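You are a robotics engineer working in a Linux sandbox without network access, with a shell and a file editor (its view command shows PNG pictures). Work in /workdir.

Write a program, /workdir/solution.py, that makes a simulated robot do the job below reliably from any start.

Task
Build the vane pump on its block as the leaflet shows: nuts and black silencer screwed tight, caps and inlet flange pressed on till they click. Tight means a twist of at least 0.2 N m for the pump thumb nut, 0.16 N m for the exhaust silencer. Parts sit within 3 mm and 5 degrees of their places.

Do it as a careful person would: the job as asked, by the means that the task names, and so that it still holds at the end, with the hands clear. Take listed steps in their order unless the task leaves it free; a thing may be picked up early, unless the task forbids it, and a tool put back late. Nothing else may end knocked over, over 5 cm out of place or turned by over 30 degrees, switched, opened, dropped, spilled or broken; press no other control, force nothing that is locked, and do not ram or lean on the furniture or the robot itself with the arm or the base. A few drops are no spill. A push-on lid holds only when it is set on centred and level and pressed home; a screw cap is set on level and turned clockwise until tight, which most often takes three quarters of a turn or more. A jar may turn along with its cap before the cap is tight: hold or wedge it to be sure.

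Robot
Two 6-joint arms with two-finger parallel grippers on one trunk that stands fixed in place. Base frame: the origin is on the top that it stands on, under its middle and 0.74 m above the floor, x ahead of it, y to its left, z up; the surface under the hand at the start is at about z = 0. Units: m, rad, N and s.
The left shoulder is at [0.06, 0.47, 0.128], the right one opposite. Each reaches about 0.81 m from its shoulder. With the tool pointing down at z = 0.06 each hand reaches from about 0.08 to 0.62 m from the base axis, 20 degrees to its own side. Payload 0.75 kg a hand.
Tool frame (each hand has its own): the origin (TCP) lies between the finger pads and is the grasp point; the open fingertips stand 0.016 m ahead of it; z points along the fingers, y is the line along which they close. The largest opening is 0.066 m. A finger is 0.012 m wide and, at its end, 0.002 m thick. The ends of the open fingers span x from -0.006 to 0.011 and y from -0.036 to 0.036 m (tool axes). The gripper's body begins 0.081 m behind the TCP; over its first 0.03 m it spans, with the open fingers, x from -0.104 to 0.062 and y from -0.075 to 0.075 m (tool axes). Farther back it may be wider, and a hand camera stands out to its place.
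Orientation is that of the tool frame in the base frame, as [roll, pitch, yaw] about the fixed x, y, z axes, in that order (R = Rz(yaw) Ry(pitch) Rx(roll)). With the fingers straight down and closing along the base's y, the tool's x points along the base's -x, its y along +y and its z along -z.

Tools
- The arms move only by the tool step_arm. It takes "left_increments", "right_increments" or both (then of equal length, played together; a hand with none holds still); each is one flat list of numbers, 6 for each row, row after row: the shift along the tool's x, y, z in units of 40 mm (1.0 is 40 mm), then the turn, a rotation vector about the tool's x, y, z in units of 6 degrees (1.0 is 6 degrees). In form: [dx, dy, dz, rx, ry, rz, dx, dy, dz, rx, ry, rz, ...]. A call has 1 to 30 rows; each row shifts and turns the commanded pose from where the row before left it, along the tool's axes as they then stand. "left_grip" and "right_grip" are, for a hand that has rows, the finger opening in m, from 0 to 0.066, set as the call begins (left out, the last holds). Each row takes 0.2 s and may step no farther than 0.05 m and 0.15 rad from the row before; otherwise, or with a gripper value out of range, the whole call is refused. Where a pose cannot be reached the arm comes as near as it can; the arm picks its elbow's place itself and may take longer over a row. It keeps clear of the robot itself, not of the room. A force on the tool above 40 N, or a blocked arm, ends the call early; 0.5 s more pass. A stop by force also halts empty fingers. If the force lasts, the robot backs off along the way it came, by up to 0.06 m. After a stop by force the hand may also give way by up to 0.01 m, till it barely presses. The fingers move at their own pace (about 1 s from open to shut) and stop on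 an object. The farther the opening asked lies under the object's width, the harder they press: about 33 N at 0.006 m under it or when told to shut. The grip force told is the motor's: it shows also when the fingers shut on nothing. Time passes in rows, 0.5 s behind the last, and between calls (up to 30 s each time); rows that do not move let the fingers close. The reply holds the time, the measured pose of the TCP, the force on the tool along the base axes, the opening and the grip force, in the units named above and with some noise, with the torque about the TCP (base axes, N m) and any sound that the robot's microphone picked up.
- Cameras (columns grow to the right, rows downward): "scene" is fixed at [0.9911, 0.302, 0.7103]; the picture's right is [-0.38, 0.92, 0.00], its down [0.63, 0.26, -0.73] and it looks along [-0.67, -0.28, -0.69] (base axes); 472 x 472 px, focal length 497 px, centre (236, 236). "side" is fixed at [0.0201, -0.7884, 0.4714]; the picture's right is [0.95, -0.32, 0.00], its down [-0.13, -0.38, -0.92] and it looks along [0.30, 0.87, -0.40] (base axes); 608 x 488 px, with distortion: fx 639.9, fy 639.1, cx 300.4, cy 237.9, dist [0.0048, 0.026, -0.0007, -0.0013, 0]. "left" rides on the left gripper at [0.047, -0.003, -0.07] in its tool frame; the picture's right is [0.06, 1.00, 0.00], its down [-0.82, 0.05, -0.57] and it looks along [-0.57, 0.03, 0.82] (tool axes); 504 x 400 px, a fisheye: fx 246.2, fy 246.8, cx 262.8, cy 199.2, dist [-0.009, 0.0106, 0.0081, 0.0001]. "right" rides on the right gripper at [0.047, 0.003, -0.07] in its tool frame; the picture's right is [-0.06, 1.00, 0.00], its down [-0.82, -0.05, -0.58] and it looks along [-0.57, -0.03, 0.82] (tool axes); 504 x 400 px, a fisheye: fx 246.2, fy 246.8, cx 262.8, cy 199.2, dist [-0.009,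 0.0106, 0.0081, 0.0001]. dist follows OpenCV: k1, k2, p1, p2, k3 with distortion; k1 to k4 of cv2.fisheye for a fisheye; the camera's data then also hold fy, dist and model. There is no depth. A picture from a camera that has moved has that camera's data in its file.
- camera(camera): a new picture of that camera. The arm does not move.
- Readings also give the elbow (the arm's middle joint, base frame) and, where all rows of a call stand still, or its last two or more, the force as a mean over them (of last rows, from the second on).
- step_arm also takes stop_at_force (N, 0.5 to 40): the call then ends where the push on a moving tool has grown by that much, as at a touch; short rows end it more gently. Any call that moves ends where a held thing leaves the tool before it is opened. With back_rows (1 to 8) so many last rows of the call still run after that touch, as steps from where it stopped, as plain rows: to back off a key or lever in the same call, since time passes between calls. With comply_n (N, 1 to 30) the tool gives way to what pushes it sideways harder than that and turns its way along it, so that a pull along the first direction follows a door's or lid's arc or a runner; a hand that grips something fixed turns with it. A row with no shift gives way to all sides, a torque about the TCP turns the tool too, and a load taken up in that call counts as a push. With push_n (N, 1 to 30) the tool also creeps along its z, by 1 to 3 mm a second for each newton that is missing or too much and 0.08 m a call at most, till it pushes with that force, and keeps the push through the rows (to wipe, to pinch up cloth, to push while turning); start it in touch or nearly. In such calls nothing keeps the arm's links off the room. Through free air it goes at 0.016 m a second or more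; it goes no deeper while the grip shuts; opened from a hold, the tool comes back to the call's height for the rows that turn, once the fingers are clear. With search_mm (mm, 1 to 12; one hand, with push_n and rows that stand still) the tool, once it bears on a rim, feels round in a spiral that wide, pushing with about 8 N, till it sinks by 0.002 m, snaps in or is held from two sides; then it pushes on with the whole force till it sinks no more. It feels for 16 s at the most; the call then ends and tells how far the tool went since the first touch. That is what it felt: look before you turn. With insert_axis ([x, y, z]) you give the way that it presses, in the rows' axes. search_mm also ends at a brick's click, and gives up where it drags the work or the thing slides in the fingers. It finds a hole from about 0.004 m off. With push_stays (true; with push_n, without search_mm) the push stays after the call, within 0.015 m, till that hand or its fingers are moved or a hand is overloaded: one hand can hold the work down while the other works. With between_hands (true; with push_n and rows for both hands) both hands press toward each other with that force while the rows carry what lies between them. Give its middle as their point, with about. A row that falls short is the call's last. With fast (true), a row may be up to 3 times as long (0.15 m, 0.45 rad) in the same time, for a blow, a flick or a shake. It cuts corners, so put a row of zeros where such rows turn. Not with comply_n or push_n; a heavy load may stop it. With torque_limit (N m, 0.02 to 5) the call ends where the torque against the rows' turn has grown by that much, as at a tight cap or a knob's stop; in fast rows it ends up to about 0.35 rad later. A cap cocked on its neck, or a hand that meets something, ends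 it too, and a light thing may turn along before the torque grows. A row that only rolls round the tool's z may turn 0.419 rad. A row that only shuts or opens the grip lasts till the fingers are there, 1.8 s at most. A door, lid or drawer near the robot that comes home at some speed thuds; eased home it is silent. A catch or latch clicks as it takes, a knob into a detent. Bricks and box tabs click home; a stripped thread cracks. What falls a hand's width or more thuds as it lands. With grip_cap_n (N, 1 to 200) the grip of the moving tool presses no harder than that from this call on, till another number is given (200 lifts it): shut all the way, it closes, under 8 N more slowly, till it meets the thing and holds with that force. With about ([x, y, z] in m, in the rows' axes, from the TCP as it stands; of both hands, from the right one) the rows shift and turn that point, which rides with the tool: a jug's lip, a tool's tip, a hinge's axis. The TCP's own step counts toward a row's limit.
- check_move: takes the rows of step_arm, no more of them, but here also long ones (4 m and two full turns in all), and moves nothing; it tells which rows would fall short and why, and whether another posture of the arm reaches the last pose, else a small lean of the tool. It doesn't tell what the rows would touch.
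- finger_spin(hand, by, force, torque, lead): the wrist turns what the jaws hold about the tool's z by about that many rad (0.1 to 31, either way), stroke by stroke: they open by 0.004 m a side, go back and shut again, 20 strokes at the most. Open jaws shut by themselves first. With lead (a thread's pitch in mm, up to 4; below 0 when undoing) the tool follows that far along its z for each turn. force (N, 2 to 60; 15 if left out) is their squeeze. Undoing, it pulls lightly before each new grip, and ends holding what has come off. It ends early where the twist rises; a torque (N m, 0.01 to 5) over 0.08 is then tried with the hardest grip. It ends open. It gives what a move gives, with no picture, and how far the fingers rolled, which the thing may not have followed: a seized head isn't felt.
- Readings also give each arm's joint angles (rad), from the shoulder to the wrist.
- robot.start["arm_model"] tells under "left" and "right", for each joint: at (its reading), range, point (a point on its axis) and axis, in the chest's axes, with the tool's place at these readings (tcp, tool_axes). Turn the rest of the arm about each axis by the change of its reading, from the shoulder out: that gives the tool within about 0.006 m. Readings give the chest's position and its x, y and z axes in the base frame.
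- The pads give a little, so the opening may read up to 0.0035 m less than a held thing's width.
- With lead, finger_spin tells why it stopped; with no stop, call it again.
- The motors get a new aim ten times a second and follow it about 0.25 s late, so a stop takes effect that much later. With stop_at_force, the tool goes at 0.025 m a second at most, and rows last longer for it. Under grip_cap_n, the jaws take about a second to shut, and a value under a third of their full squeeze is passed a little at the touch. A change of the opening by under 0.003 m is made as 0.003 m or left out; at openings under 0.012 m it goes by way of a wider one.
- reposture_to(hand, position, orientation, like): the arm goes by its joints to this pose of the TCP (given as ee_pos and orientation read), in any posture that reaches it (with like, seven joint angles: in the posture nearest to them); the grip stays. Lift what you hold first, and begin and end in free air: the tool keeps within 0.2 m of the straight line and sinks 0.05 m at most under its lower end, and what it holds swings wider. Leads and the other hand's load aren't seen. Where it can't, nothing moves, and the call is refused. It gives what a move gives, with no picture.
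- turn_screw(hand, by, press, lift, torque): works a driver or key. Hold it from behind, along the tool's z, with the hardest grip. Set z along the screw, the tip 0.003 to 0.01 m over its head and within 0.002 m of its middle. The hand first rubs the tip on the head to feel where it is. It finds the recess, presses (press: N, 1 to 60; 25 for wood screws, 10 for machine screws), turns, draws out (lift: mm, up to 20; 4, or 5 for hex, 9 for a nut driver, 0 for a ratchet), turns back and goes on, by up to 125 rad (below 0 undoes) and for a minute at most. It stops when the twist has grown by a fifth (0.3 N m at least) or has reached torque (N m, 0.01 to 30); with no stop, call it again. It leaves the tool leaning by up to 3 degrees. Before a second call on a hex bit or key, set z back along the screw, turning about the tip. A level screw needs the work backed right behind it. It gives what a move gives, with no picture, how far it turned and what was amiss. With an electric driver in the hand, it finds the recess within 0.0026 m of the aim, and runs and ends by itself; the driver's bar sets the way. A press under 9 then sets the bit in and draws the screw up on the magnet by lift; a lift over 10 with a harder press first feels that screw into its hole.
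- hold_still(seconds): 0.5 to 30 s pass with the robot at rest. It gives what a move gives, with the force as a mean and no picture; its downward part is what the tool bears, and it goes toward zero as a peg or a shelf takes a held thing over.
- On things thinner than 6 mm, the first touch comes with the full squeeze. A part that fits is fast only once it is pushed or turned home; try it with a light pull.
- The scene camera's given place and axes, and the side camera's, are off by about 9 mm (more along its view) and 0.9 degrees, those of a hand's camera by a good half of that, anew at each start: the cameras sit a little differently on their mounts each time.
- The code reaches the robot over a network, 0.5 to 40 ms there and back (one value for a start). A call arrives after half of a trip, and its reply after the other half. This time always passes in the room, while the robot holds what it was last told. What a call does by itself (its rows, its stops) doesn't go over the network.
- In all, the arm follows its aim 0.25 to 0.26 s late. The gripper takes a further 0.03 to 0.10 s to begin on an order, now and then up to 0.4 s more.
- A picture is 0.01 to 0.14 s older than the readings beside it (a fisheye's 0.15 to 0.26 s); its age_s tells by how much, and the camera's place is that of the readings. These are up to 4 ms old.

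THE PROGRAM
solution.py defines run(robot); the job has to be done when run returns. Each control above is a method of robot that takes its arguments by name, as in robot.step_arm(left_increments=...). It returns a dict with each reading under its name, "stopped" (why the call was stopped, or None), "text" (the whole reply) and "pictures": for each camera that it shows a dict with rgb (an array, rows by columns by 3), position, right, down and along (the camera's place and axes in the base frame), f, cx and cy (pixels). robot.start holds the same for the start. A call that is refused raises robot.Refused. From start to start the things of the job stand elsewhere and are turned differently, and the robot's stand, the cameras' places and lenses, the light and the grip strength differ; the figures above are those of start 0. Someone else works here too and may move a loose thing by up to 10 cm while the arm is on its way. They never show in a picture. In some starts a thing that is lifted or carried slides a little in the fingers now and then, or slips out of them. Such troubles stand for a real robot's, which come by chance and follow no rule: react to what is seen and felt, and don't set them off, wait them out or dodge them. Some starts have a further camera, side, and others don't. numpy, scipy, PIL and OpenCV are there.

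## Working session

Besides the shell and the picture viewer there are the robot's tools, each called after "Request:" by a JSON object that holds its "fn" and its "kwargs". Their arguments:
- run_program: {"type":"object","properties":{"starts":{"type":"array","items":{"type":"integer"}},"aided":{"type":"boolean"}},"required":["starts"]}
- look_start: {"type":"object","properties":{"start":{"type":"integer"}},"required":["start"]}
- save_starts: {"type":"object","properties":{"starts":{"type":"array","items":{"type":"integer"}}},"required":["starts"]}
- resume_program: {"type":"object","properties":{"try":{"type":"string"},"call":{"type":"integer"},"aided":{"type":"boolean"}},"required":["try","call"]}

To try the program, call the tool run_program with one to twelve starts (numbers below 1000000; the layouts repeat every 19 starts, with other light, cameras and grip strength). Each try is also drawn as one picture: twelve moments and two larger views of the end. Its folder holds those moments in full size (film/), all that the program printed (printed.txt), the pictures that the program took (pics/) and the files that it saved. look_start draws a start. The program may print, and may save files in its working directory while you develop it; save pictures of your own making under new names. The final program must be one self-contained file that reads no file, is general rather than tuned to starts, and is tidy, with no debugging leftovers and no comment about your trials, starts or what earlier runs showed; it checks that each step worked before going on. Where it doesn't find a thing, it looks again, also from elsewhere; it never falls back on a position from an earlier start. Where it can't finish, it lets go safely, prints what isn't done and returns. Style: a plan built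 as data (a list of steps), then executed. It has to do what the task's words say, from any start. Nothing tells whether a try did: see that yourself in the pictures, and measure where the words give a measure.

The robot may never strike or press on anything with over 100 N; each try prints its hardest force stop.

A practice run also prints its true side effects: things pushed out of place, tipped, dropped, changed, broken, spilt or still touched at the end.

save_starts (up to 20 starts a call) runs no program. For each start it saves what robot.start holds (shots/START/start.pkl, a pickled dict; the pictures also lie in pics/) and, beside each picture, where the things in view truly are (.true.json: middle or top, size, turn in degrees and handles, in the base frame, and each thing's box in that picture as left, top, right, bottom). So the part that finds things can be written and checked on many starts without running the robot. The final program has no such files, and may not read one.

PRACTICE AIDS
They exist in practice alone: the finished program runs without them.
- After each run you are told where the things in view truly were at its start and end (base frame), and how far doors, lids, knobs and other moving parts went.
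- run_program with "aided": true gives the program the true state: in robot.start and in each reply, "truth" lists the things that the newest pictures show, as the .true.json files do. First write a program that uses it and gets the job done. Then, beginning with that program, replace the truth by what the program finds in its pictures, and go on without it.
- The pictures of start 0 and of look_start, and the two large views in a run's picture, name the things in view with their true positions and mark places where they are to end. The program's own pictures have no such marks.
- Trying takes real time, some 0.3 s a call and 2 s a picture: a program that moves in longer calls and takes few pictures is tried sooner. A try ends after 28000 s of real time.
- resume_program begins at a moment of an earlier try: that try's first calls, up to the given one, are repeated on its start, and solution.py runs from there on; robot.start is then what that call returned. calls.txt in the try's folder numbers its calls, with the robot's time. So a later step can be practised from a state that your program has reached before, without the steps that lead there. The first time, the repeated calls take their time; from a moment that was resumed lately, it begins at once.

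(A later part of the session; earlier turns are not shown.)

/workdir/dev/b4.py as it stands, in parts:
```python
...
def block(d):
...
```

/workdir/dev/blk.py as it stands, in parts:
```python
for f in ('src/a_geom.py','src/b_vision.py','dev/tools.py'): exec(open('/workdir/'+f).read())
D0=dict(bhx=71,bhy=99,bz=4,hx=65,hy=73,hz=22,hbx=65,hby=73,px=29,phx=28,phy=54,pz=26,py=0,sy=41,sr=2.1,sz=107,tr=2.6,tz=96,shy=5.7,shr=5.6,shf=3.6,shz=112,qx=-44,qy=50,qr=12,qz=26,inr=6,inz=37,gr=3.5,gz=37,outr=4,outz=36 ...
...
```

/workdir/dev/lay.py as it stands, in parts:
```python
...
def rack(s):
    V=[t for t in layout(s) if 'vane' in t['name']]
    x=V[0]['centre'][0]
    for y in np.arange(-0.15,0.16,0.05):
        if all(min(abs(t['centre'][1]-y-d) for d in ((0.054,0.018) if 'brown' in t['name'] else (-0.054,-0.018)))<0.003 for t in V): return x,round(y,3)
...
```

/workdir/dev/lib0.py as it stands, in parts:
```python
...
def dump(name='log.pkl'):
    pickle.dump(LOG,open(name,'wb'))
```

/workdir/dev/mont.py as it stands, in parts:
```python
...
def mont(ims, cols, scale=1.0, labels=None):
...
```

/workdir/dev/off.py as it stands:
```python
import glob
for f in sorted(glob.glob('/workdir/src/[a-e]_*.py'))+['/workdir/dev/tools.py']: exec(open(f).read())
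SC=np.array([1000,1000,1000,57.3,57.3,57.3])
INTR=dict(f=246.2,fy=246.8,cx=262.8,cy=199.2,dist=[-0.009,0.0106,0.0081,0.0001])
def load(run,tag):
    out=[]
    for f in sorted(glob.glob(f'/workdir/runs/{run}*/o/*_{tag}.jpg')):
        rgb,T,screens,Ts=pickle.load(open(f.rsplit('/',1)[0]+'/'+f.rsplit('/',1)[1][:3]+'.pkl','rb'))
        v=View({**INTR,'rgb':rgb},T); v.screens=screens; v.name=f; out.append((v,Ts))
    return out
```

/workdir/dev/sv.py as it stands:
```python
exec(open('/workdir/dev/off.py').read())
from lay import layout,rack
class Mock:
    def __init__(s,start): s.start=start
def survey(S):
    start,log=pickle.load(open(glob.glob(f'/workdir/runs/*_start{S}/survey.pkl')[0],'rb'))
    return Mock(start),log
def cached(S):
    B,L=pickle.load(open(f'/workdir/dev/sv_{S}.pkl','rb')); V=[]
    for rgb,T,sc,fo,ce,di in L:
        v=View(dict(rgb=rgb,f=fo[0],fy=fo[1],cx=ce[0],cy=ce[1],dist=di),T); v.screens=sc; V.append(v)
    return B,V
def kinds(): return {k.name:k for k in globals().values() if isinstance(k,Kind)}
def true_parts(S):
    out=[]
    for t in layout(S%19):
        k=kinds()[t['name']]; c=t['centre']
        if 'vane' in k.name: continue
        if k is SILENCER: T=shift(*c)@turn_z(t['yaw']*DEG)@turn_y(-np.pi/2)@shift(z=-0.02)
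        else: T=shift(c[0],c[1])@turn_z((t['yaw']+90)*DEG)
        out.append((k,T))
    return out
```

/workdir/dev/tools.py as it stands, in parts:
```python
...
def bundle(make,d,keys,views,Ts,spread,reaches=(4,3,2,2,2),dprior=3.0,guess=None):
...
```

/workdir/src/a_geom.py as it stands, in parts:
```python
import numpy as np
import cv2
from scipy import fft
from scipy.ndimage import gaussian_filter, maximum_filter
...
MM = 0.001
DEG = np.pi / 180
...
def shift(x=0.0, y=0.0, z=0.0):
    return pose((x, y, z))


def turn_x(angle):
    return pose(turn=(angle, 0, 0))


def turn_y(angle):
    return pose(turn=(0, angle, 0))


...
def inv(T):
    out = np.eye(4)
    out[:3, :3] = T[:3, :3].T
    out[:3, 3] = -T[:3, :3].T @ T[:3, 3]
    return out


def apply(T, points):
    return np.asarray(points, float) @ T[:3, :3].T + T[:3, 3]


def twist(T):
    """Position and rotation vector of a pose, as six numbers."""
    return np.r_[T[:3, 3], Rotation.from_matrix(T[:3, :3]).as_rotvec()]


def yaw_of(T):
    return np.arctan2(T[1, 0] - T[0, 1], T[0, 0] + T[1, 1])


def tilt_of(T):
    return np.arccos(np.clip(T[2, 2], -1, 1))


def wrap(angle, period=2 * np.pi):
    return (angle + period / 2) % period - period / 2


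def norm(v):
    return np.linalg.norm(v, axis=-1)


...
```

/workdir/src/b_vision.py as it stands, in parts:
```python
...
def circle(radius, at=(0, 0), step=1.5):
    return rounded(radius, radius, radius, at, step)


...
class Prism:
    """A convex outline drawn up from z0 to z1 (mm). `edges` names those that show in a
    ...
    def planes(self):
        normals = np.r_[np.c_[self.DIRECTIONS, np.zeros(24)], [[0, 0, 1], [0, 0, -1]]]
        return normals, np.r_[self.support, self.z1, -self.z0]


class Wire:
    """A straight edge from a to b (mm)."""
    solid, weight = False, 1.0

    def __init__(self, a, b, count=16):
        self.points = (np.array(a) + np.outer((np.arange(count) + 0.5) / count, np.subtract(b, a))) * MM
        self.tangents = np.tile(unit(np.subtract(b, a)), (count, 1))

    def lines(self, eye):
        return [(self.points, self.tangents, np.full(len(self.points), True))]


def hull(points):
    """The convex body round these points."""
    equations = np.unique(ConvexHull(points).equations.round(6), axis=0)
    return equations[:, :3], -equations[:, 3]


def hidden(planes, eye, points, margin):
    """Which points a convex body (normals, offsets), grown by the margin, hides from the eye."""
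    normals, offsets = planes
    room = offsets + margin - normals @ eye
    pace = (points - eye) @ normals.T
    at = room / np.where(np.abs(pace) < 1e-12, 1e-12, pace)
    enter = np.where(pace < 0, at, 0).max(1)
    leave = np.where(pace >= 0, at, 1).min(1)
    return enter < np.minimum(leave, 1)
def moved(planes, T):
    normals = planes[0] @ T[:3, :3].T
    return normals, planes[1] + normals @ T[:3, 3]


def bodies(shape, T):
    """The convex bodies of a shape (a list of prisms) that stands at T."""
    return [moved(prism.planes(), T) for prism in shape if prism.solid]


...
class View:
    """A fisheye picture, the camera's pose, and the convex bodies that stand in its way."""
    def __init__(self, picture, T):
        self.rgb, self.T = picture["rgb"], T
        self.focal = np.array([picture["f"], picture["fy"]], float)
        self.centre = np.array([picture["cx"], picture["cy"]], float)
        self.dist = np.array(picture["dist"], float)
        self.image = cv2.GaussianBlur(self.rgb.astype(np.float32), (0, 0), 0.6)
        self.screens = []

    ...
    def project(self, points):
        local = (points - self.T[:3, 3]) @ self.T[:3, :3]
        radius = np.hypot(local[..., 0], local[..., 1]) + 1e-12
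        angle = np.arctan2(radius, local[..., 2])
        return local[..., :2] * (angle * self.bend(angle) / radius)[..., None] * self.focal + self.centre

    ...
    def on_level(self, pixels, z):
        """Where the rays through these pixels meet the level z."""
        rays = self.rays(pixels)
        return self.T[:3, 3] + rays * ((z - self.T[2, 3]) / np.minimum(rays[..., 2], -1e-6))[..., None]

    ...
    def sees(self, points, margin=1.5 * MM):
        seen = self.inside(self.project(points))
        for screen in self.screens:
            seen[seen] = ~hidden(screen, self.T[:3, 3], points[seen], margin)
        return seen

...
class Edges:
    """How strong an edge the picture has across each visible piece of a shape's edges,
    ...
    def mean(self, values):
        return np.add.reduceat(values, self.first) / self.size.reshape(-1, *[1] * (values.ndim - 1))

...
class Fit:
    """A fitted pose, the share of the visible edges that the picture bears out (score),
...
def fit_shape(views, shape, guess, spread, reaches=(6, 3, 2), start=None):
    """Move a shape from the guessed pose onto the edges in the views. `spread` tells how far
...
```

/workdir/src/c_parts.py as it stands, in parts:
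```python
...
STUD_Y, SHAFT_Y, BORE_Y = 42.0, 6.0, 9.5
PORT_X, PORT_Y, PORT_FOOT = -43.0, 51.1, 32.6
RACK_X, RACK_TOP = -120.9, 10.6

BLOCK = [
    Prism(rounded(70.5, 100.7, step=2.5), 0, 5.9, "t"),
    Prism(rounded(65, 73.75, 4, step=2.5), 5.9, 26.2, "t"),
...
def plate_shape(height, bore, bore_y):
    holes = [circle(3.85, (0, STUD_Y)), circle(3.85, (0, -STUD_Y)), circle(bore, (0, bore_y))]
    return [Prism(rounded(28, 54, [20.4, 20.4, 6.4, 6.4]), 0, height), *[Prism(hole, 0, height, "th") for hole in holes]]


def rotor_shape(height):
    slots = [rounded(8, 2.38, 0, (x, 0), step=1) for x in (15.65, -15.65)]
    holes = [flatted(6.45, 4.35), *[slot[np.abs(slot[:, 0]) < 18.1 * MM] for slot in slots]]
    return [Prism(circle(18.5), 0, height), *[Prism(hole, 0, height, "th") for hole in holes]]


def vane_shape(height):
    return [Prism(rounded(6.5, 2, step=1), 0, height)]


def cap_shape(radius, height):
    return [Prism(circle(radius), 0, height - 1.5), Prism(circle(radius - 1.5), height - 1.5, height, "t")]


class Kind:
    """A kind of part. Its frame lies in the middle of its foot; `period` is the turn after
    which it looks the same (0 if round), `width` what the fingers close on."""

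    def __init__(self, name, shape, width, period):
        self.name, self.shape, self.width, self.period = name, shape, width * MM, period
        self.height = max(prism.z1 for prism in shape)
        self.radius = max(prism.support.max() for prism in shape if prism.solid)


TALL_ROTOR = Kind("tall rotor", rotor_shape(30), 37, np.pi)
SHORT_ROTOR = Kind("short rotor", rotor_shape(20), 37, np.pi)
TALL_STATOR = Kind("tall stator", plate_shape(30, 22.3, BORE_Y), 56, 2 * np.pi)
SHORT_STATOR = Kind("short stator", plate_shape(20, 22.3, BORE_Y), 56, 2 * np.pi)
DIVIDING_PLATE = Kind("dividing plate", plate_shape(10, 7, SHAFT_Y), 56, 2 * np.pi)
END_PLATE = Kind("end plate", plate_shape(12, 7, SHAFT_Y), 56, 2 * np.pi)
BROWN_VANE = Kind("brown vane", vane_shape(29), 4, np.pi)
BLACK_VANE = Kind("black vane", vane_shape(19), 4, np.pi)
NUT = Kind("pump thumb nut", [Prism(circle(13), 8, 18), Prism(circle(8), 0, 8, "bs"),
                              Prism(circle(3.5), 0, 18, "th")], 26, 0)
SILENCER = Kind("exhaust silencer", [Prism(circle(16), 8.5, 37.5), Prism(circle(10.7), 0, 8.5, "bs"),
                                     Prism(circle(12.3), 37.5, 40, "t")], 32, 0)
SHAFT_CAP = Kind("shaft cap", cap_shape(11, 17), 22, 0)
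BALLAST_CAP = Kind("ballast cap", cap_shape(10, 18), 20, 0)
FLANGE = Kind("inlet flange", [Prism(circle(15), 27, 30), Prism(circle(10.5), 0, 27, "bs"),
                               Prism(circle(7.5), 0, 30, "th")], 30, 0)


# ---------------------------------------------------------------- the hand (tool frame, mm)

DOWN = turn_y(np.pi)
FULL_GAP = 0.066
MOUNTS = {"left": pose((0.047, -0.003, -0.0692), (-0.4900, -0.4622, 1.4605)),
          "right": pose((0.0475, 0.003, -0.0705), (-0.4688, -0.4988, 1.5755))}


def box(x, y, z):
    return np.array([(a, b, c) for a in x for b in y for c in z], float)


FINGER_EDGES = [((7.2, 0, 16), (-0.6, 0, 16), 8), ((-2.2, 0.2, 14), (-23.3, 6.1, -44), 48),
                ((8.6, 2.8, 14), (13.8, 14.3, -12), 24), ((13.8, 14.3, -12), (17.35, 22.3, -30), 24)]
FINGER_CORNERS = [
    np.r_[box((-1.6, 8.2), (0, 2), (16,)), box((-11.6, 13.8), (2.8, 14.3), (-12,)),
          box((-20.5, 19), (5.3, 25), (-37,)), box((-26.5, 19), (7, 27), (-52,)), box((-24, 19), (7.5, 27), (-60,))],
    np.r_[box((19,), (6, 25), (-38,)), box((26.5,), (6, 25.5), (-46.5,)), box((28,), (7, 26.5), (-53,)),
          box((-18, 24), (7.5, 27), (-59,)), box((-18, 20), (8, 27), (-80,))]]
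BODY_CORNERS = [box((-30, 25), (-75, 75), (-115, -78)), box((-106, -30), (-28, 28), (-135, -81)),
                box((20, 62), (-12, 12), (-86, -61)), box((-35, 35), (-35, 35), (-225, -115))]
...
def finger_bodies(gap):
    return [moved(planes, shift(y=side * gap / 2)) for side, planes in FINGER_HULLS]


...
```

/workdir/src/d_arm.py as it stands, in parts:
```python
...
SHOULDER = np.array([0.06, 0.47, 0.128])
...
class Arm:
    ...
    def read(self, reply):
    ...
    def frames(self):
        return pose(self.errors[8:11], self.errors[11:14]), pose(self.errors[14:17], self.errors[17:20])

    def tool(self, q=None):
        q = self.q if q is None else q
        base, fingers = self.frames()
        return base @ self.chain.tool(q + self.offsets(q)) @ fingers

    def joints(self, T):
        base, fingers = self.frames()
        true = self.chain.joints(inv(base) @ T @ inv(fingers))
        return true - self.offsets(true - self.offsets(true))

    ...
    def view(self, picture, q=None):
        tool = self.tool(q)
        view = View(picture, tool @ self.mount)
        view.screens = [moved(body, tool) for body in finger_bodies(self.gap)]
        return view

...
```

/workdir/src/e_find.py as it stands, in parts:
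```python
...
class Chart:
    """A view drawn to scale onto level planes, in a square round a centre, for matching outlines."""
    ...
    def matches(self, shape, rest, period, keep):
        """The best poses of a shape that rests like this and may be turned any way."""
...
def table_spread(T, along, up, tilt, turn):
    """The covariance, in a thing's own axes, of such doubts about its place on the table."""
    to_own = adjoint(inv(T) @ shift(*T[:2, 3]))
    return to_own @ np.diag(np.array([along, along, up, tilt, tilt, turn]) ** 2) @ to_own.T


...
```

View /workdir/v/a.png

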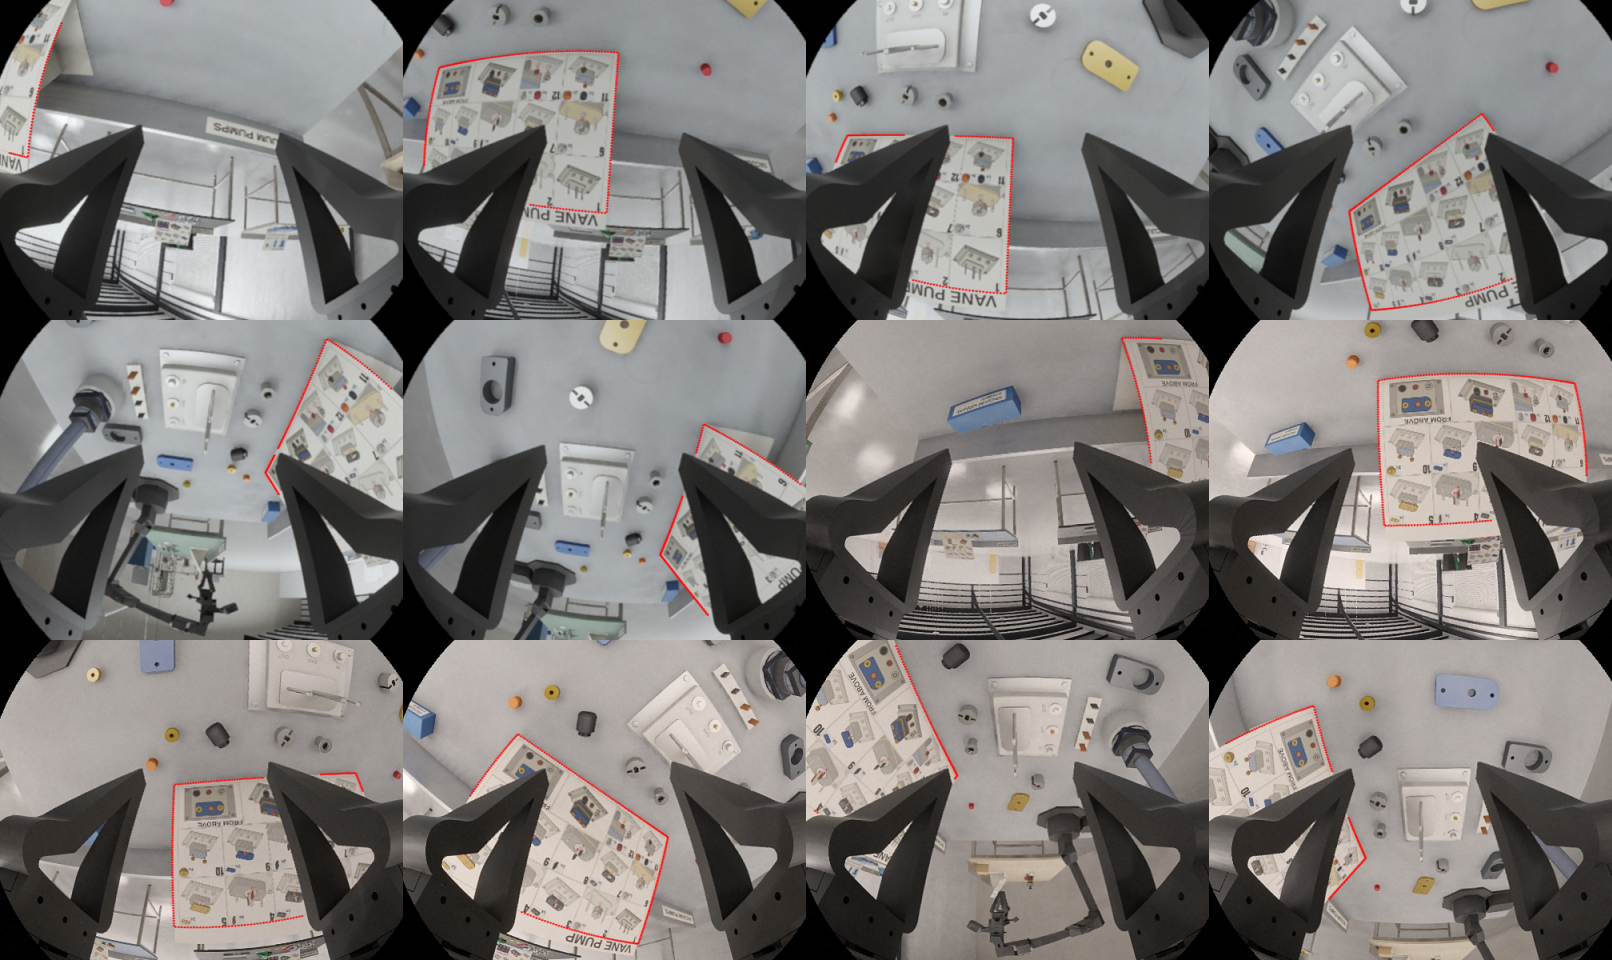

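```bash
cd /workdir; cp -r src /tmp/src_ctx3; python3 - <<'E'
s=open('src/b_vision.py').read()
s=s.replace('''        return normals, np.r_[self.support, self.z1, -self.z0]

''','''        return normals, np.r_[self.support, self.z1, -self.z0]

    def skin(self):
        """Points on the rims, and on the sides of a slim prism."""
        count = int((self.z1 - self.z0) / 0.006) + 2 if np.ptp(self.outline[:, 1]) < 0.05 else 2
        rim = self.outline[::2, :2]
        return np.concatenate([np.c_[rim, np.full(len(rim), z)] for z in np.linspace(self.z0, self.z1, count)])


class Lump:
    """The convex body round some corners (mm), with no edges to look for."""
    solid = True

    def __init__(self, corners):
        self.hull = ConvexHull(np.asarray(corners) * MM)
        self.equations = np.unique(self.hull.equations.round(6), axis=0)

    def lines(self, eye):
        return []

    def planes(self):
        return self.equations[:, :3], -self.equations[:, 3]

    def skin(self):
        pairs = {tuple(sorted(face[[k - 1, k]])) for face in self.hull.simplices for k in range(3)}
        ends = [self.hull.points[list(pair)] for pair in pairs]
        return np.concatenate([np.linspace(a, b, int(norm(b - a) / 0.02) + 2) for a, b in ends])

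''')
s=s.replace('''def hull(points):
    """The convex body round these points."""
    equations = np.unique(ConvexHull(points).equations.round(6), axis=0)
    return equations[:, :3], -equations[:, 3]


''','''class Solid:
    """A shape's convex bodies and points on them, for telling how near two things come."""
    FAR = 0.02

    def __init__(self, shape):
        normals, offsets = zip(*(prism.planes() for prism in shape if prism.solid))
        self.normals, self.offsets = np.concatenate(normals), np.concatenate(offsets)
        self.first = np.cumsum([0] + [len(body) for body in offsets[:-1]])
        self.points = np.unique(np.concatenate([prism.skin() for prism in shape if prism.solid]), axis=0)
        self.low, self.high = self.points.min(0), self.points.max(0)
        self.middle = (self.low + self.high) / 2
        self.radius = norm(self.points - self.middle).max()

    def distance(self, points):
        near = points[((points > self.low - self.FAR) & (points < self.high + self.FAR)).all(1)]
        if not len(near):
            return self.FAR
        return min(np.maximum.reduceat(near @ self.normals.T - self.offsets, self.first, 1).min(), self.FAR)

    def apart(self, other, T):
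        """The gap to another solid that stands at T in this one's frame, up to FAR."""
        middle = apply(T, other.middle)
        if norm(middle - np.clip(middle, self.low, self.high)) > other.radius + self.FAR:
            return self.FAR
        return min(self.distance(apply(T, other.points)), other.distance(apply(inv(T), self.points)))


''')
open('src/b_vision.py','w').write(s)

s=open('src/c_parts.py').read()
a=s.index('class Kind:'); b=s.index('# ---------------------------------------------------------------- the hand')
s=s[:a]+'''class Kind:
    """A kind of thing; its frame lies in the middle of its foot. Of a part: `period` is the turn after
    which it looks the same (0 if round), `width` what the fingers close on, `grip` how high up they hold
    it, `tint` the least and most of its redness, blueness and lightness against the table, `rests` the
    ways it can lie (turns about x and y in degrees, the likeliest first)."""

    def __init__(self, name, shape, period=0, width=0, grip=0, tint=None, rests=()):
        self.name, self.shape, self.solid = name, shape, Solid(shape)
        self.period, self.width, self.grip, self.tint = period, width * MM, grip * MM, tint
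        self.height = self.solid.high[2]
        self.rests = [self.rest(turn_x(x * DEG) @ turn_y(y * DEG)) for x, y in rests]

    def rest(self, R):
        centred = R @ shift(z=-self.height / 2)
        return shift(z=-apply(centred, self.solid.points)[:, 2].min()) @ centred


GREY = ((-0.07, -0.1, -1.0), (0.07, 0.08, 0.6))
BLACK = ((-0.1, -0.1, -2.0), (0.1, 0.1, -0.3))
BRASS = ((0.0, -1.3, -1.2), (0.26, -0.1, 0.5))
BLUE = ((-0.5, 0.08, -0.8), (-0.04, 0.6, 0.3))
ORANGE = ((0.17, -1.1, -0.9), (0.6, -0.15, 0.3))
BROWN = ((0.1, -1.1, -1.5), (0.7, -0.08, 0.2))
RED = ((0.2, -0.14, -1.2), (1.2, 0.14, 0.2))
FLAT, ROLLING, ANYHOW = [(0, 0)], [(0, 0), (0, 90)], [(0, 0), (0, 90), (0, 180)]

TALL_ROTOR = Kind("tall rotor", rotor_shape(30), np.pi, 37, 14, GREY, ROLLING)
SHORT_ROTOR = Kind("short rotor", rotor_shape(20), np.pi, 37, 10, GREY, ROLLING)
TALL_STATOR = Kind("tall stator", plate_shape(30, 22.3, BORE_Y), 2 * np.pi, 56, 16, GREY, FLAT)
SHORT_STATOR = Kind("short stator", plate_shape(20, 22.3, BORE_Y), 2 * np.pi, 56, 11, GREY, FLAT)
DIVIDING_PLATE = Kind("dividing plate", plate_shape(10, 7, SHAFT_Y), 2 * np.pi, 56, 7.5, BRASS, FLAT)
END_PLATE = Kind("end plate", plate_shape(12, 7, SHAFT_Y), 2 * np.pi, 56, 8, BLUE, FLAT)
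BROWN_VANE = Kind("brown vane", vane_shape(29), np.pi, 4, 26, BROWN, [(90, 0), (0, 90), (0, 0)])
BLACK_VANE = Kind("black vane", vane_shape(19), np.pi, 4, 16, BLACK, [(90, 0), (0, 90), (0, 0)])
NUT = Kind("pump thumb nut", [Prism(circle(13), 8, 18), Prism(circle(8), 0, 8, "bs"),
                              Prism(circle(3.5), 0, 18, "th")], 0, 26, 14, BRASS, ANYHOW)
SILENCER = Kind("exhaust silencer", [Prism(circle(16), 8.5, 37.5), Prism(circle(10.7), 0, 8.5, "bs"),
                                     Prism(circle(12.3), 37.5, 40, "t")], 0, 32, 24, BLACK,
                [(0, 90), (0, 0), (0, 180)])
SHAFT_CAP = Kind("shaft cap", cap_shape(11, 17), 0, 22, 10, ORANGE, ANYHOW)
BALLAST_CAP = Kind("ballast cap", cap_shape(10, 18), 0, 20, 11, RED, ANYHOW)
FLANGE = Kind("inlet flange", [Prism(circle(15), 27, 30), Prism(circle(10.5), 0, 27, "bs"),
                               Prism(circle(7.5), 0, 30, "th")], 0, 30, 28, GREY, [(0, 0), (0, 80.5), (0, 180)])
LOOK_ALIKES = [(TALL_STATOR, SHORT_STATOR), (TALL_ROTOR, SHORT_ROTOR), (NUT, SHAFT_CAP)]
SCATTERED = [TALL_STATOR, SHORT_STATOR, DIVIDING_PLATE, END_PLATE, TALL_ROTOR, SHORT_ROTOR, SILENCER, FLANGE,
             NUT, NUT, SHAFT_CAP, BALLAST_CAP]
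RACKED = [(BROWN_VANE, 54), (BROWN_VANE, 18), (BLACK_VANE, -18), (BLACK_VANE, -54)]


# ---------------------------------------------------------------- what else is in the way (mm)

def box(x, y, z):
    return np.array([(a, b, c) for a in x for b in y for c in z], float)


BLOCK = Kind("block", BLOCK_SHAPE)
LEAFLET = Kind("leaflet", [
    Wire((0, -213, 0), (0, 213, 0), 60), Wire((133, -213, 241), (133, 213, 241), 60),
    *[Wire((0, y, 0), (147, y, 266), 48) for y in (213, -213)],
    Lump(np.r_[box((1, 200), (-212, 212), (0,)), box((148, 155), (-212, 212), (266,))])])
TRUNK = Kind("trunk", [Prism(circle(51, step=4), 0, 65), Prism(circle(38, step=4), 65, 135),
                       Lump(np.r_[box((-25, 25), (-25, 25), (135,)), box((-150, 0), (-25, 25), (400,))])])
ARM_FOOT = Kind("arm's foot", [Prism(circle(104, step=6), 0, 25), Prism(circle(80, step=6), 25, 200)])


'''+s[b:]
s=s.replace('BLOCK = [\n','BLOCK_SHAPE = [\n')
s=s.replace('''

def box(x, y, z):
    return np.array([(a, b, c) for a in x for b in y for c in z], float)


FINGER_EDGES''','''FINGER_EDGES''')
a=s.index('BODY_CORNERS =')
s=s[:a]+'''BODY = [Lump(corners) for corners in (
    box((-35, 30), (-80, 80), (-120, -74)), box((-111, -30), (-33, 33), (-140, -76)),
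    box((20, 66), (-16, 16), (-90, -57)), box((-40, 40), (-40, 40), (-230, -115)))]


def finger_edges(gap):
    apart = np.array([0, gap / MM / 2, 0])
    return [Wire((a + apart) * (1, side, 1), (b + apart) * (1, side, 1), count)
            for a, b, count in FINGER_EDGES for side in (1, -1)]


@lru_cache(None)
def fingers(gap_mm):
    return [Lump((corners + (0, gap_mm / 2, 0)) * (1, side, 1)) for corners in FINGER_CORNERS for side in (1, -1)]


@lru_cache(None)
def hand(gap_mm):
    return Solid(fingers(gap_mm) + BODY)
'''
open('src/c_parts.py','w').write(s)
s=open('src/a_geom.py').read()
s=s.replace('import numpy as np\nimport cv2\n','import copy\nfrom functools import lru_cache\n\nimport cv2\nimport numpy as np\n')
open('src/a_geom.py','w').write(s)
s=open('src/d_arm.py').read()
s=s.replace("view.screens = [moved(body, tool) for body in finger_bodies(self.gap)]","view.screens = bodies(fingers(round(self.gap / MM)), tool)")
s=s.replace("base, fingers = self.frames()","base, tips = self.frames()").replace("@ fingers\n","@ tips\n").replace("inv(fingers)","inv(tips)")
open('src/d_arm.py','w').write(s)
E
cat > src/f_bench.py <<'E'


class Thing:
    """Something of a kind that stands at T."""

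    def __init__(self, kind, T):
        self.kind, self.T = kind, T

    def middle(self):
        return apply(self.T, self.kind.solid.middle)


def tint_fits(view, kind, T):
    """Whether the picture has the kind's colour where such a thing would stand."""
    points = apply(T, kind.solid.points)
    points = points[view.sees(points, 0)]
    if len(points) < 3:
        return False
    mask = np.zeros(view.rgb.shape[:2], np.uint8)
    cv2.fillConvexPoly(mask, cv2.convexHull(view.project(points).round().astype(np.int32)), 1)
    inner = cv2.erode(mask, np.ones((3, 3), np.uint8))
    around = cv2.dilate(mask, np.ones((21, 21), np.uint8)) > cv2.dilate(mask, np.ones((7, 7), np.uint8))
    own, table = (np.percentile(view.image[where], share, 0) + 10
                  for where, share in (((inner if inner.any() else mask) > 0, 50), (around, 60)))
    red, green, blue = np.log(own / table)
    tint = np.array([red - green, blue - green, (red + green + blue) / 3])
    return (tint > kind.tint[0]).all() and (tint < kind.tint[1]).all()


class Bench:
    """What is known of the table: fixtures, loose parts, and parts that are built in."""

    def __init__(self, block):
        self.block = Thing(BLOCK, block)
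        self.fixtures = [self.block, Thing(TRUNK, np.eye(4)),
                         *[Thing(ARM_FOOT, shift(SHOULDER[0], side * SHOULDER[1])) for side in (1, -1)]]
        self.loose = [Thing(kind, block @ shift(RACK_X * MM, y * MM, RACK_FOOT * MM)) for kind, y in RACKED]
        self.built = []

    def things(self, but=None):
        return [thing for thing in self.fixtures + self.loose + self.built if thing is not but]

    def room(self, solid, T, but=None):
        """The least gap between a solid at T and the things on the table."""
        back = inv(T)
        return min(solid.apart(thing.kind.solid, back @ thing.T) for thing in self.things(but))

    def screened(self, view, kind, T, but=None):
        """The view, knowing of the things that may hide something of this kind at T."""
        view, eye = copy.copy(view), view.T[:3, 3]
        way = apply(T, kind.solid.middle) - eye
        for thing in self.things(but):
            share = np.clip((thing.middle() - eye) @ way / (way @ way), 0, 1)
            if norm(eye + share * way - thing.middle()) < thing.kind.solid.radius + share * kind.solid.radius:
                view.screens = view.screens + bodies(thing.kind.shape, thing.T)
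        return view

    def showing(self, views, kind, T, but=None):
        """The views, nearest first, in which most of such a thing would show."""
        near = sorted((view for view in views if norm(view.T[:3, 3] - T[:3, 3]) < SIGHT),
                      key=lambda view: norm(view.T[:3, 3] - T[:3, 3]))
        screened = (self.screened(view, kind, T, but) for view in near)
        return [view for view in screened if Edges(view, kind.shape, T, 1).share > 0.6]

    def judge(self, views, kind, T, but=None):
        """How well the views bear out a thing of this kind near T."""
        views = self.showing(views, kind, T, but)[:5]
        if not views:
            return Fit(T)
        T = fit_shape(views, kind.shape, T, table_spread(T, 0.008, 0.001, 0.005, 0.06), (8, 4, 2)).T
        fits = [fit_shape([view], kind.shape, T, table_spread(T, 0.0012, 0.0006, 0.005, 0.01), (2, 2)) for view in views]
        if np.mean([tint_fits(view, kind, T) for view in views]) < 0.5:
            return Fit(T)
        return Fit(T, np.mean([fit.score for fit in fits]), sum(fit.support for fit in fits))

    def candidates(self, view, kind, rest):
        """Places in a view that look like a part lying this way, clear of what is known."""
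        if view.chart is None:
            foot = view.on_level(view.centre - (0, 0.3 * view.focal[1]), 0)
            view.chart = Chart(view, view.T[:3, 3] + np.clip(foot - view.T[:3, 3], -0.2, 0.2),
                               np.clip(2 * view.T[2, 3], 0.3, 0.7), np.clip(view.T[2, 3] / 150, 0.001, 0.0022))
        period = kind.period if abs(rest[2, 2]) > 0.9 else 2 * np.pi
        places = [T for _, T in view.chart.matches(kind.shape, rest, period, 25)
                  if self.room(kind.solid, T) > -0.005 and self.showing([view], kind, T)]
        for T in places[:4]:
            seen = self.screened(view, kind, T)
            fit = fit_shape([seen], kind.shape, T, table_spread(T, 0.004, 0.001, 0.005, 0.08), (5, 3, 2))
            if fit.score > 0.4 and tint_fits(seen, kind, fit.T):
                yield fit.T

    def search(self, views, kind, rests):
        """Find a further part of this kind, lying in one of these ways, and add it to the loose ones."""
        rivals = [other for pair in LOOK_ALIKES if kind in pair for other in pair if other is not kind]
        best = Fit(None, 0.5)
        for rest, view in ((rest, view) for rest in rests for view in views):
            for T in self.candidates(view, kind, rest):
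                fit = self.judge(views, kind, T)
                if fit.score > best.score and all(self.judge(views, other, T).score < fit.score for other in rivals):
                    best = fit
            if best.score > 0.66:
                break
        if best.T is not None:
            self.loose.append(Thing(kind, best.T))
            return self.loose[-1]

    def find_leaflet(self, views):
        """Fit the leaflet's stand, which faces the robot from behind the block."""
        views = sorted(views, key=lambda view: -view.sees(apply(self.block.T @ shift(0.2), LEAFLET.solid.points)).sum())
        guesses = [self.block.T @ shift(0.21, y) for y in np.arange(-0.2, 0.21, 0.025)]
        fits = [fit_shape(views[:5], LEAFLET.shape, T, table_spread(T, 0.03, 0.001, 0.003, 0.08), (20, 12, 6, 3))
                for T in guesses]
        best = max(fits, key=lambda fit: fit.support)
        self.fixtures.append(Thing(LEAFLET, best.T))
        return best.score
E
sed -i 's/^RACK_X, RACK_TOP = -120.9, 10.6/RACK_X, RACK_FOOT, RACK_TOP = -120.9, 4.0, 10.6/' src/c_parts.py
sed -i 's/^        self.screens = \[\]$/        self.screens, self.chart = [], None/' src/b_vision.py
sed -i 's/\[a-e\]_/[a-y]_/' dev/off.py
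cat > dev/sv8.py <<'E'
exec(open('/workdir/dev/sv.py').read())
import time
for S in map(int,sys.argv[1:]):
    B,V=cached(S); rx,ry=rack(S%19); W=B@inv(shift(rx-RACK_X*MM,ry)); b=Bench(B); t=time.time()
    sc=b.find_leaflet(V); t1=time.time(); out=[]
    TP=[(k,W@T) for k,T in true_parts(S)]
    for k in SCATTERED:
        p=b.search(V,k,k.rests[:1])
        if p is None: out.append('MISS '+k.name); continue
        T=min((T for kk,T in TP if kk is k),key=lambda T:norm(T[:3,3]-p.T[:3,3])); d=norm(T[:3,3]-p.T[:3,3])
        a=abs(wrap(yaw_of(inv(T)@p.T),k.period)) if k.period else tilt_of(inv(T)@p.T)
        if d>0.004 or a>0.06: out.append(f'BAD {k.name} {d*1000:.0f} {a*57:.0f}')
    print(S,'leaflet',round(sc,2),(twist(inv(B)@b.fixtures[-1].T)*SC)[[0,1,5]].round(),round(t1-t,1),round(time.time()-t1,1),out,flush=True)
    pickle.dump([(t.kind.name,t.T) for t in b.things()],open(f'/workdir/dev/bench_{S}.pkl','wb'))
E
cat > dev/par.sh <<'E'
#!/bin/bash
export OMP_NUM_THREADS=1 OPENBLAS_NUM_THREADS=1
python3 $1 100 101 102 103 104 105 106 107 108 109 > /tmp/a.txt 2>&1 &
python3 $1 110 111 112 113 114 115 116 117 118 > /tmp/b.txt 2>&1; wait; cat /tmp/a.txt /tmp/b.txt
E
chmod +x dev/par.sh; dev/par.sh dev/sv8.py
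```

```text
100 leaflet 0.61 [213. 101.  -3.] 0.5 12.2 []
101 leaflet 0.49 [217. -55.  -2.] 0.5 11.3 []
102 leaflet 0.53 [226. -18.   3.] 0.5 9.1 []
103 leaflet 0.64 [209. -14.   2.] 0.5 7.9 []
104 leaflet 0.63 [202. -38.  -3.] 0.5 20.4 []
105 leaflet 0.56 [214. -43.   4.] 0.5 12.8 ['BAD exhaust silencer 27 90']
106 leaflet 0.53 [231.  -7.   0.] 0.6 12.3 []
107 leaflet 0.5 [207.  71.   4.] 0.6 12.8 []
108 leaflet 0.52 [211.  61.   4.] 0.6 21.7 ['MISS tall stator']
109 leaflet 0.6 [210. -33.   4.] 0.6 13.6 []
110 leaflet 0.48 [215.  10.  -5.] 0.5 10.6 []
111 leaflet 0.56 [223.   1.   1.] 0.5 10.6 []
112 leaflet 0.61 [219.  12.   0.] 0.5 11.7 []
113 leaflet 0.58 [195. -15.  -2.] 0.6 11.2 []
114 leaflet 0.63 [231. -38.  -0.] 0.5 8.3 ['BAD exhaust silencer 46 178']
115 leaflet 0.57 [200. -14.   1.] 0.5 10.6 []
116 leaflet 0.58 [216. -16.   2.] 0.5 7.5 []
117 leaflet 0.59 [204.   5.  -1.] 0.5 17.2 []
118 leaflet 0.52 [194.   1.   4.] 0.5 12.0 []
```

```bash
cd /workdir; cat > dev/sv9.py <<'E'
exec(open('/workdir/dev/sv.py').read())
K=kinds(); D={}
for S in range(100,119):
    B,V=cached(S); L=[(K[n],T) for n,T in pickle.load(open(f'/workdir/dev/bench_{S}.pkl','rb'))]
    for k,T in L:
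        if k in (NUT,SILENCER,FLANGE,SHAFT_CAP,BALLAST_CAP) and not (k is SILENCER and S in (105,114)):
            for v in V:
                d=norm(v.T[:3,3]-T[:3,3])
                if d<0.45 and Edges(v,k.shape,T,1).share>0.95: D.setdefault(k.name,[]).append((d,v,T))
pickle.dump({n:[(v.rgb,v.T,v.focal,v.centre,v.dist,T) for d,v,T in L] for n,L in D.items()},open('dev/small.pkl','wb'))
ims=[]
for n,L in D.items():
    L.sort(key=lambda x:x[0])
    for d,v,T in L[::len(L)//9][:9]:
        c=v.project(apply(T,K[n].solid.middle)).round().astype(int)
        im=cv2.getRectSubPix(v.rgb[:,:,::-1].copy(),(44,44),tuple(map(float,c))); ims.append(cv2.resize(im,None,fx=4,fy=4,interpolation=cv2.INTER_CUBIC))
cv2.imwrite('v/a.png',mont(ims,9,1))
B,V=cached(108); print([(k.name,T[:2,3]) for k,T in true_parts(108) if k is TALL_STATOR])
E
python3 dev/sv9.py
```

```text
[('tall stator', array([0.253, 0.204]))]
```

View /workdir/v/a.png

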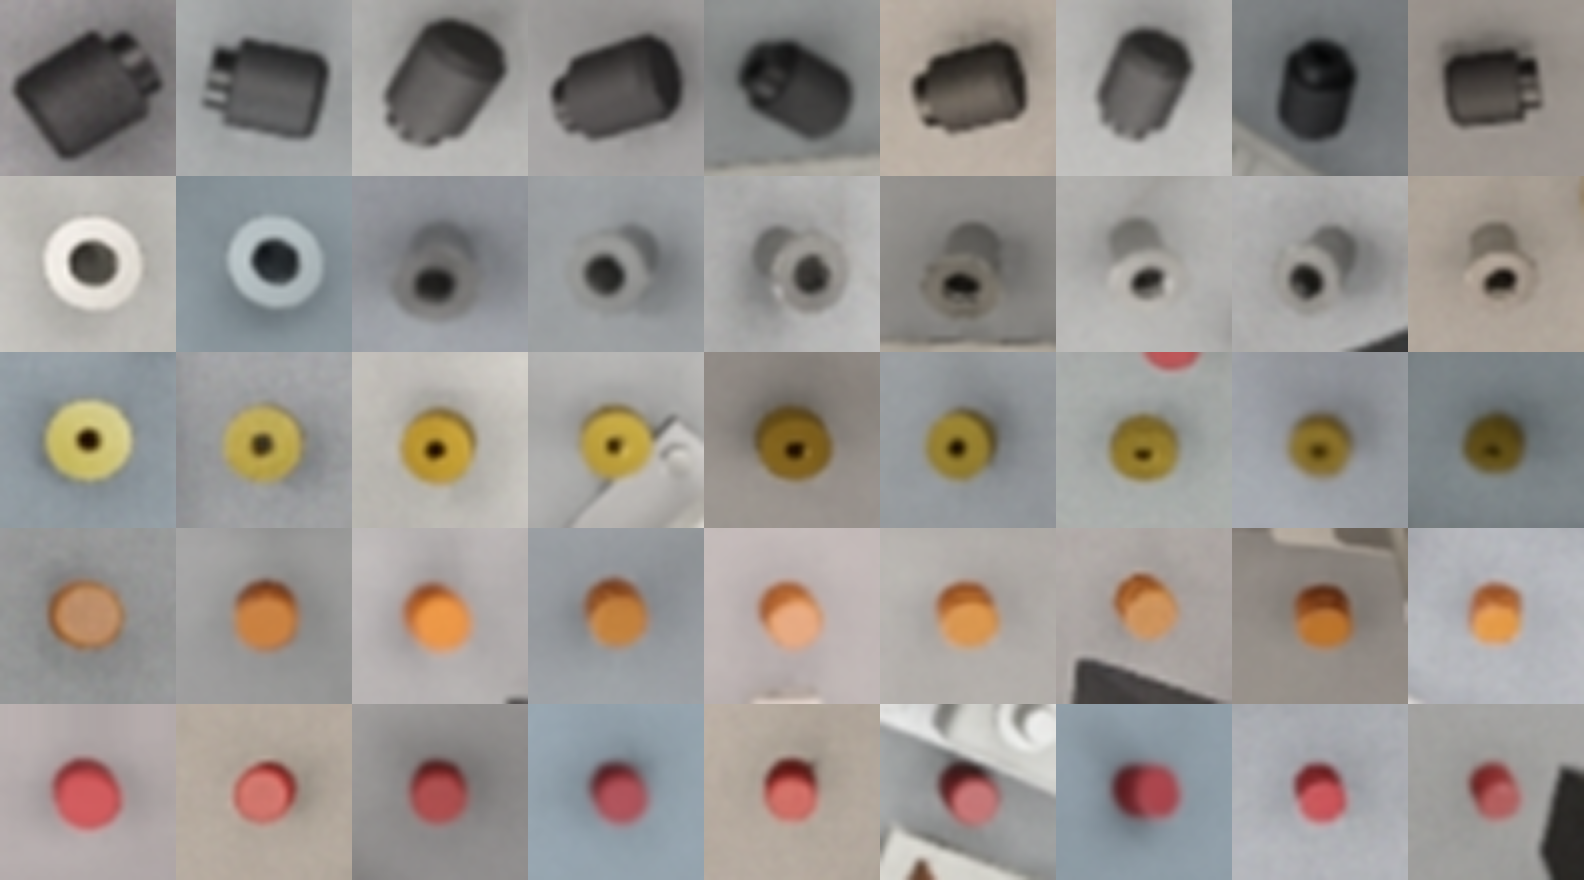

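```bash
cd /workdir; cat > dev/sv10.py <<'E'
exec(open('/workdir/dev/sv.py').read())
D=pickle.load(open('dev/small.pkl','rb'))
def get(n):
    L=sorted(D[n],key=lambda x:norm(x[1][:3,3]-x[5][:3,3])); L=L[::max(len(L)//60,1)]
    return [View(dict(rgb=r,f=fo[0],fy=fo[1],cx=ce[0],cy=ce[1],dist=di),T) for r,T,fo,ce,di,_ in L],[x[5] for x in L]
def ring(r,n=32):
    a=(np.arange(n)+.5)*2*np.pi/n; return np.c_[r*MM*np.cos(a),r*MM*np.sin(a),np.cos(a),np.sin(a)]
def P(r,z0,z1,e='tbs'):
    p=Prism(ring(r),z0,z1,e); p.levels=np.linspace(p.z0,p.z1,10)[1:-1]; return p
up=[.002,.002,.0003,.003,.003,.001]
for n,make,d,sp in [
 ('exhaust silencer',lambda r,z0,z1,rn,rt:[P(r,z0,z1),P(rn,0,z0,'bs'),P(rt,z1,40,'t')],dict(r=16,z0=8.5,z1=37.5,rn=10.7,rt=12.3),[.0004,.002,.002,.03,.003,.001]),
 ('pump thumb nut',lambda r,z0,rn,rh:[P(r,z0,18),P(rn,0,z0,'bs'),P(rh,0,18,'th')],dict(r=13,z0=8,rn=8,rh=3.5),up),
 ('inlet flange',lambda r,z0,rn,rh:[P(r,z0,30),P(rn,0,z0,'bs'),P(rh,0,30,'th')],dict(r=15,z0=27,rn=10.5,rh=7.5),up),
 ('shaft cap',lambda r,z1,rt:[P(r,0,z1,'bs'),P(rt,z1,17,'t')],dict(r=11,z1=15.5,rt=10),up),
 ('ballast cap',lambda r,z1,rt:[P(r,0,z1,'bs'),P(rt,z1,18,'t')],dict(r=10,z1=16.5,rt=9),up)]:
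    V,Ts=get(n); print(n)
    import io,contextlib
    f=io.StringIO()
    with contextlib.redirect_stdout(f): d,Ts=bundle(lambda d:make(**d),d,list(d),V,Ts,sp,reaches=(3,2,2,2))
    o=f.getvalue(); print(o.split('\n')[0],np.mean([float(x) for x in o.split('[')[1].replace(']','').split()]).round(2))
B,V=cached(108); b=Bench(B); b.find_leaflet(V); rx,ry=rack(108%19); W=B@inv(shift(rx-RACK_X*MM,ry)); T=[W@T for k,T in true_parts(108) if k is TALL_STATOR][0]
print([(k.name,b.judge(V,k,T).score) for k in (TALL_STATOR,SHORT_STATOR)],b.room(TALL_STATOR.solid,T))
for v in b.showing(V,TALL_STATOR,T):
    print(tint_fits(v,TALL_STATOR,T),[(twist(inv(T)@c)*SC)[[0,1,5]].round() for c in b.candidates(v,TALL_STATOR,np.eye(4))],[(round(s,2),(twist(inv(T)@c)*SC)[[0,1,5]].round()) for s,c in v.chart.matches(TALL_STATOR.shape,np.eye(4),2*np.pi,2)])
E
OMP_NUM_THREADS=1 python3 dev/sv10.py
```

```text
exhaust silencer
r=15.68(0.09) z0=8.44(0.18) z1=37.43(0.20) rn=10.44(0.11) rt=12.42(0.26) 0.72
pump thumb nut
r=12.57(0.07) z0=9.08(0.39) rn=6.86(0.37) rh=2.98(0.07) 0.86
inlet flange
r=14.75(0.06) z0=29.27(0.32) rn=10.16(0.12) rh=6.98(0.07) 0.75
shaft cap
r=10.34(0.10) z1=15.50(3.00) rt=10.27(0.08) 0.8
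ballast cap
r=9.20(0.11) z1=16.50(3.00) rt=9.32(0.08) 0.75
[('tall stator', np.float64(0.5816914433136718)), ('short stator', np.float64(0.626934592311313))] 0.02
True [array([ 1., -1.,  1.]), array([  1.,  18., 179.])] [(np.float64(0.61), array([ 1., -0.,  1.])), (np.float64(0.43), array([  2.,  18., 179.]))]
True [array([ 1., -2.,  1.])] [(np.float64(0.58), array([ 1., -1.,  1.])), (np.float64(0.55), array([ 64., -99.,  85.]))]
True [array([-1., -0.,  0.])] [(np.float64(0.53), array([-0., -1.,  1.])), (np.float64(0.33), array([ -2.,  16., 179.]))]
True [array([1., 0., 0.]), array([  1.,  18., 178.])] [(np.float64(0.59), array([ 1., -1.,  1.])), (np.float64(0.53), array([  61., -107.,   90.]))]
True [array([ 0., -0., -1.]), array([  0.,  17., 180.])] [(np.float64(0.72), array([ 0., -0.,  1.])), (np.float64(0.44), array([  1.,  18., 179.]))]
True [array([ 0., -0.,  1.]), array([   0.,   18., -177.])] [(np.float64(0.68), array([ 1., -1.,  1.])), (np.float64(0.5), array([  63., -120.,   90.]))]
True [array([-1.,  0.,  0.]), array([  -1.,   19., -176.]), array([  0., -23., 180.])] [(np.float64(0.71), array([-2.,  2., -1.])), (np.float64(0.48), array([  -2.,   21., -176.]))]
True [] [(np.float64(0.3), array([ -71.,  214., -167.])), (np.float64(0.26), array([-143.,  407., -158.]))]
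True [array([-328.,  445.,    7.]), array([-330.,  463., -172.])] [(np.float64(0.52), array([-325.,  446.,    6.])), (np.float64(0.51), array([-138.,  407., -158.]))]
```

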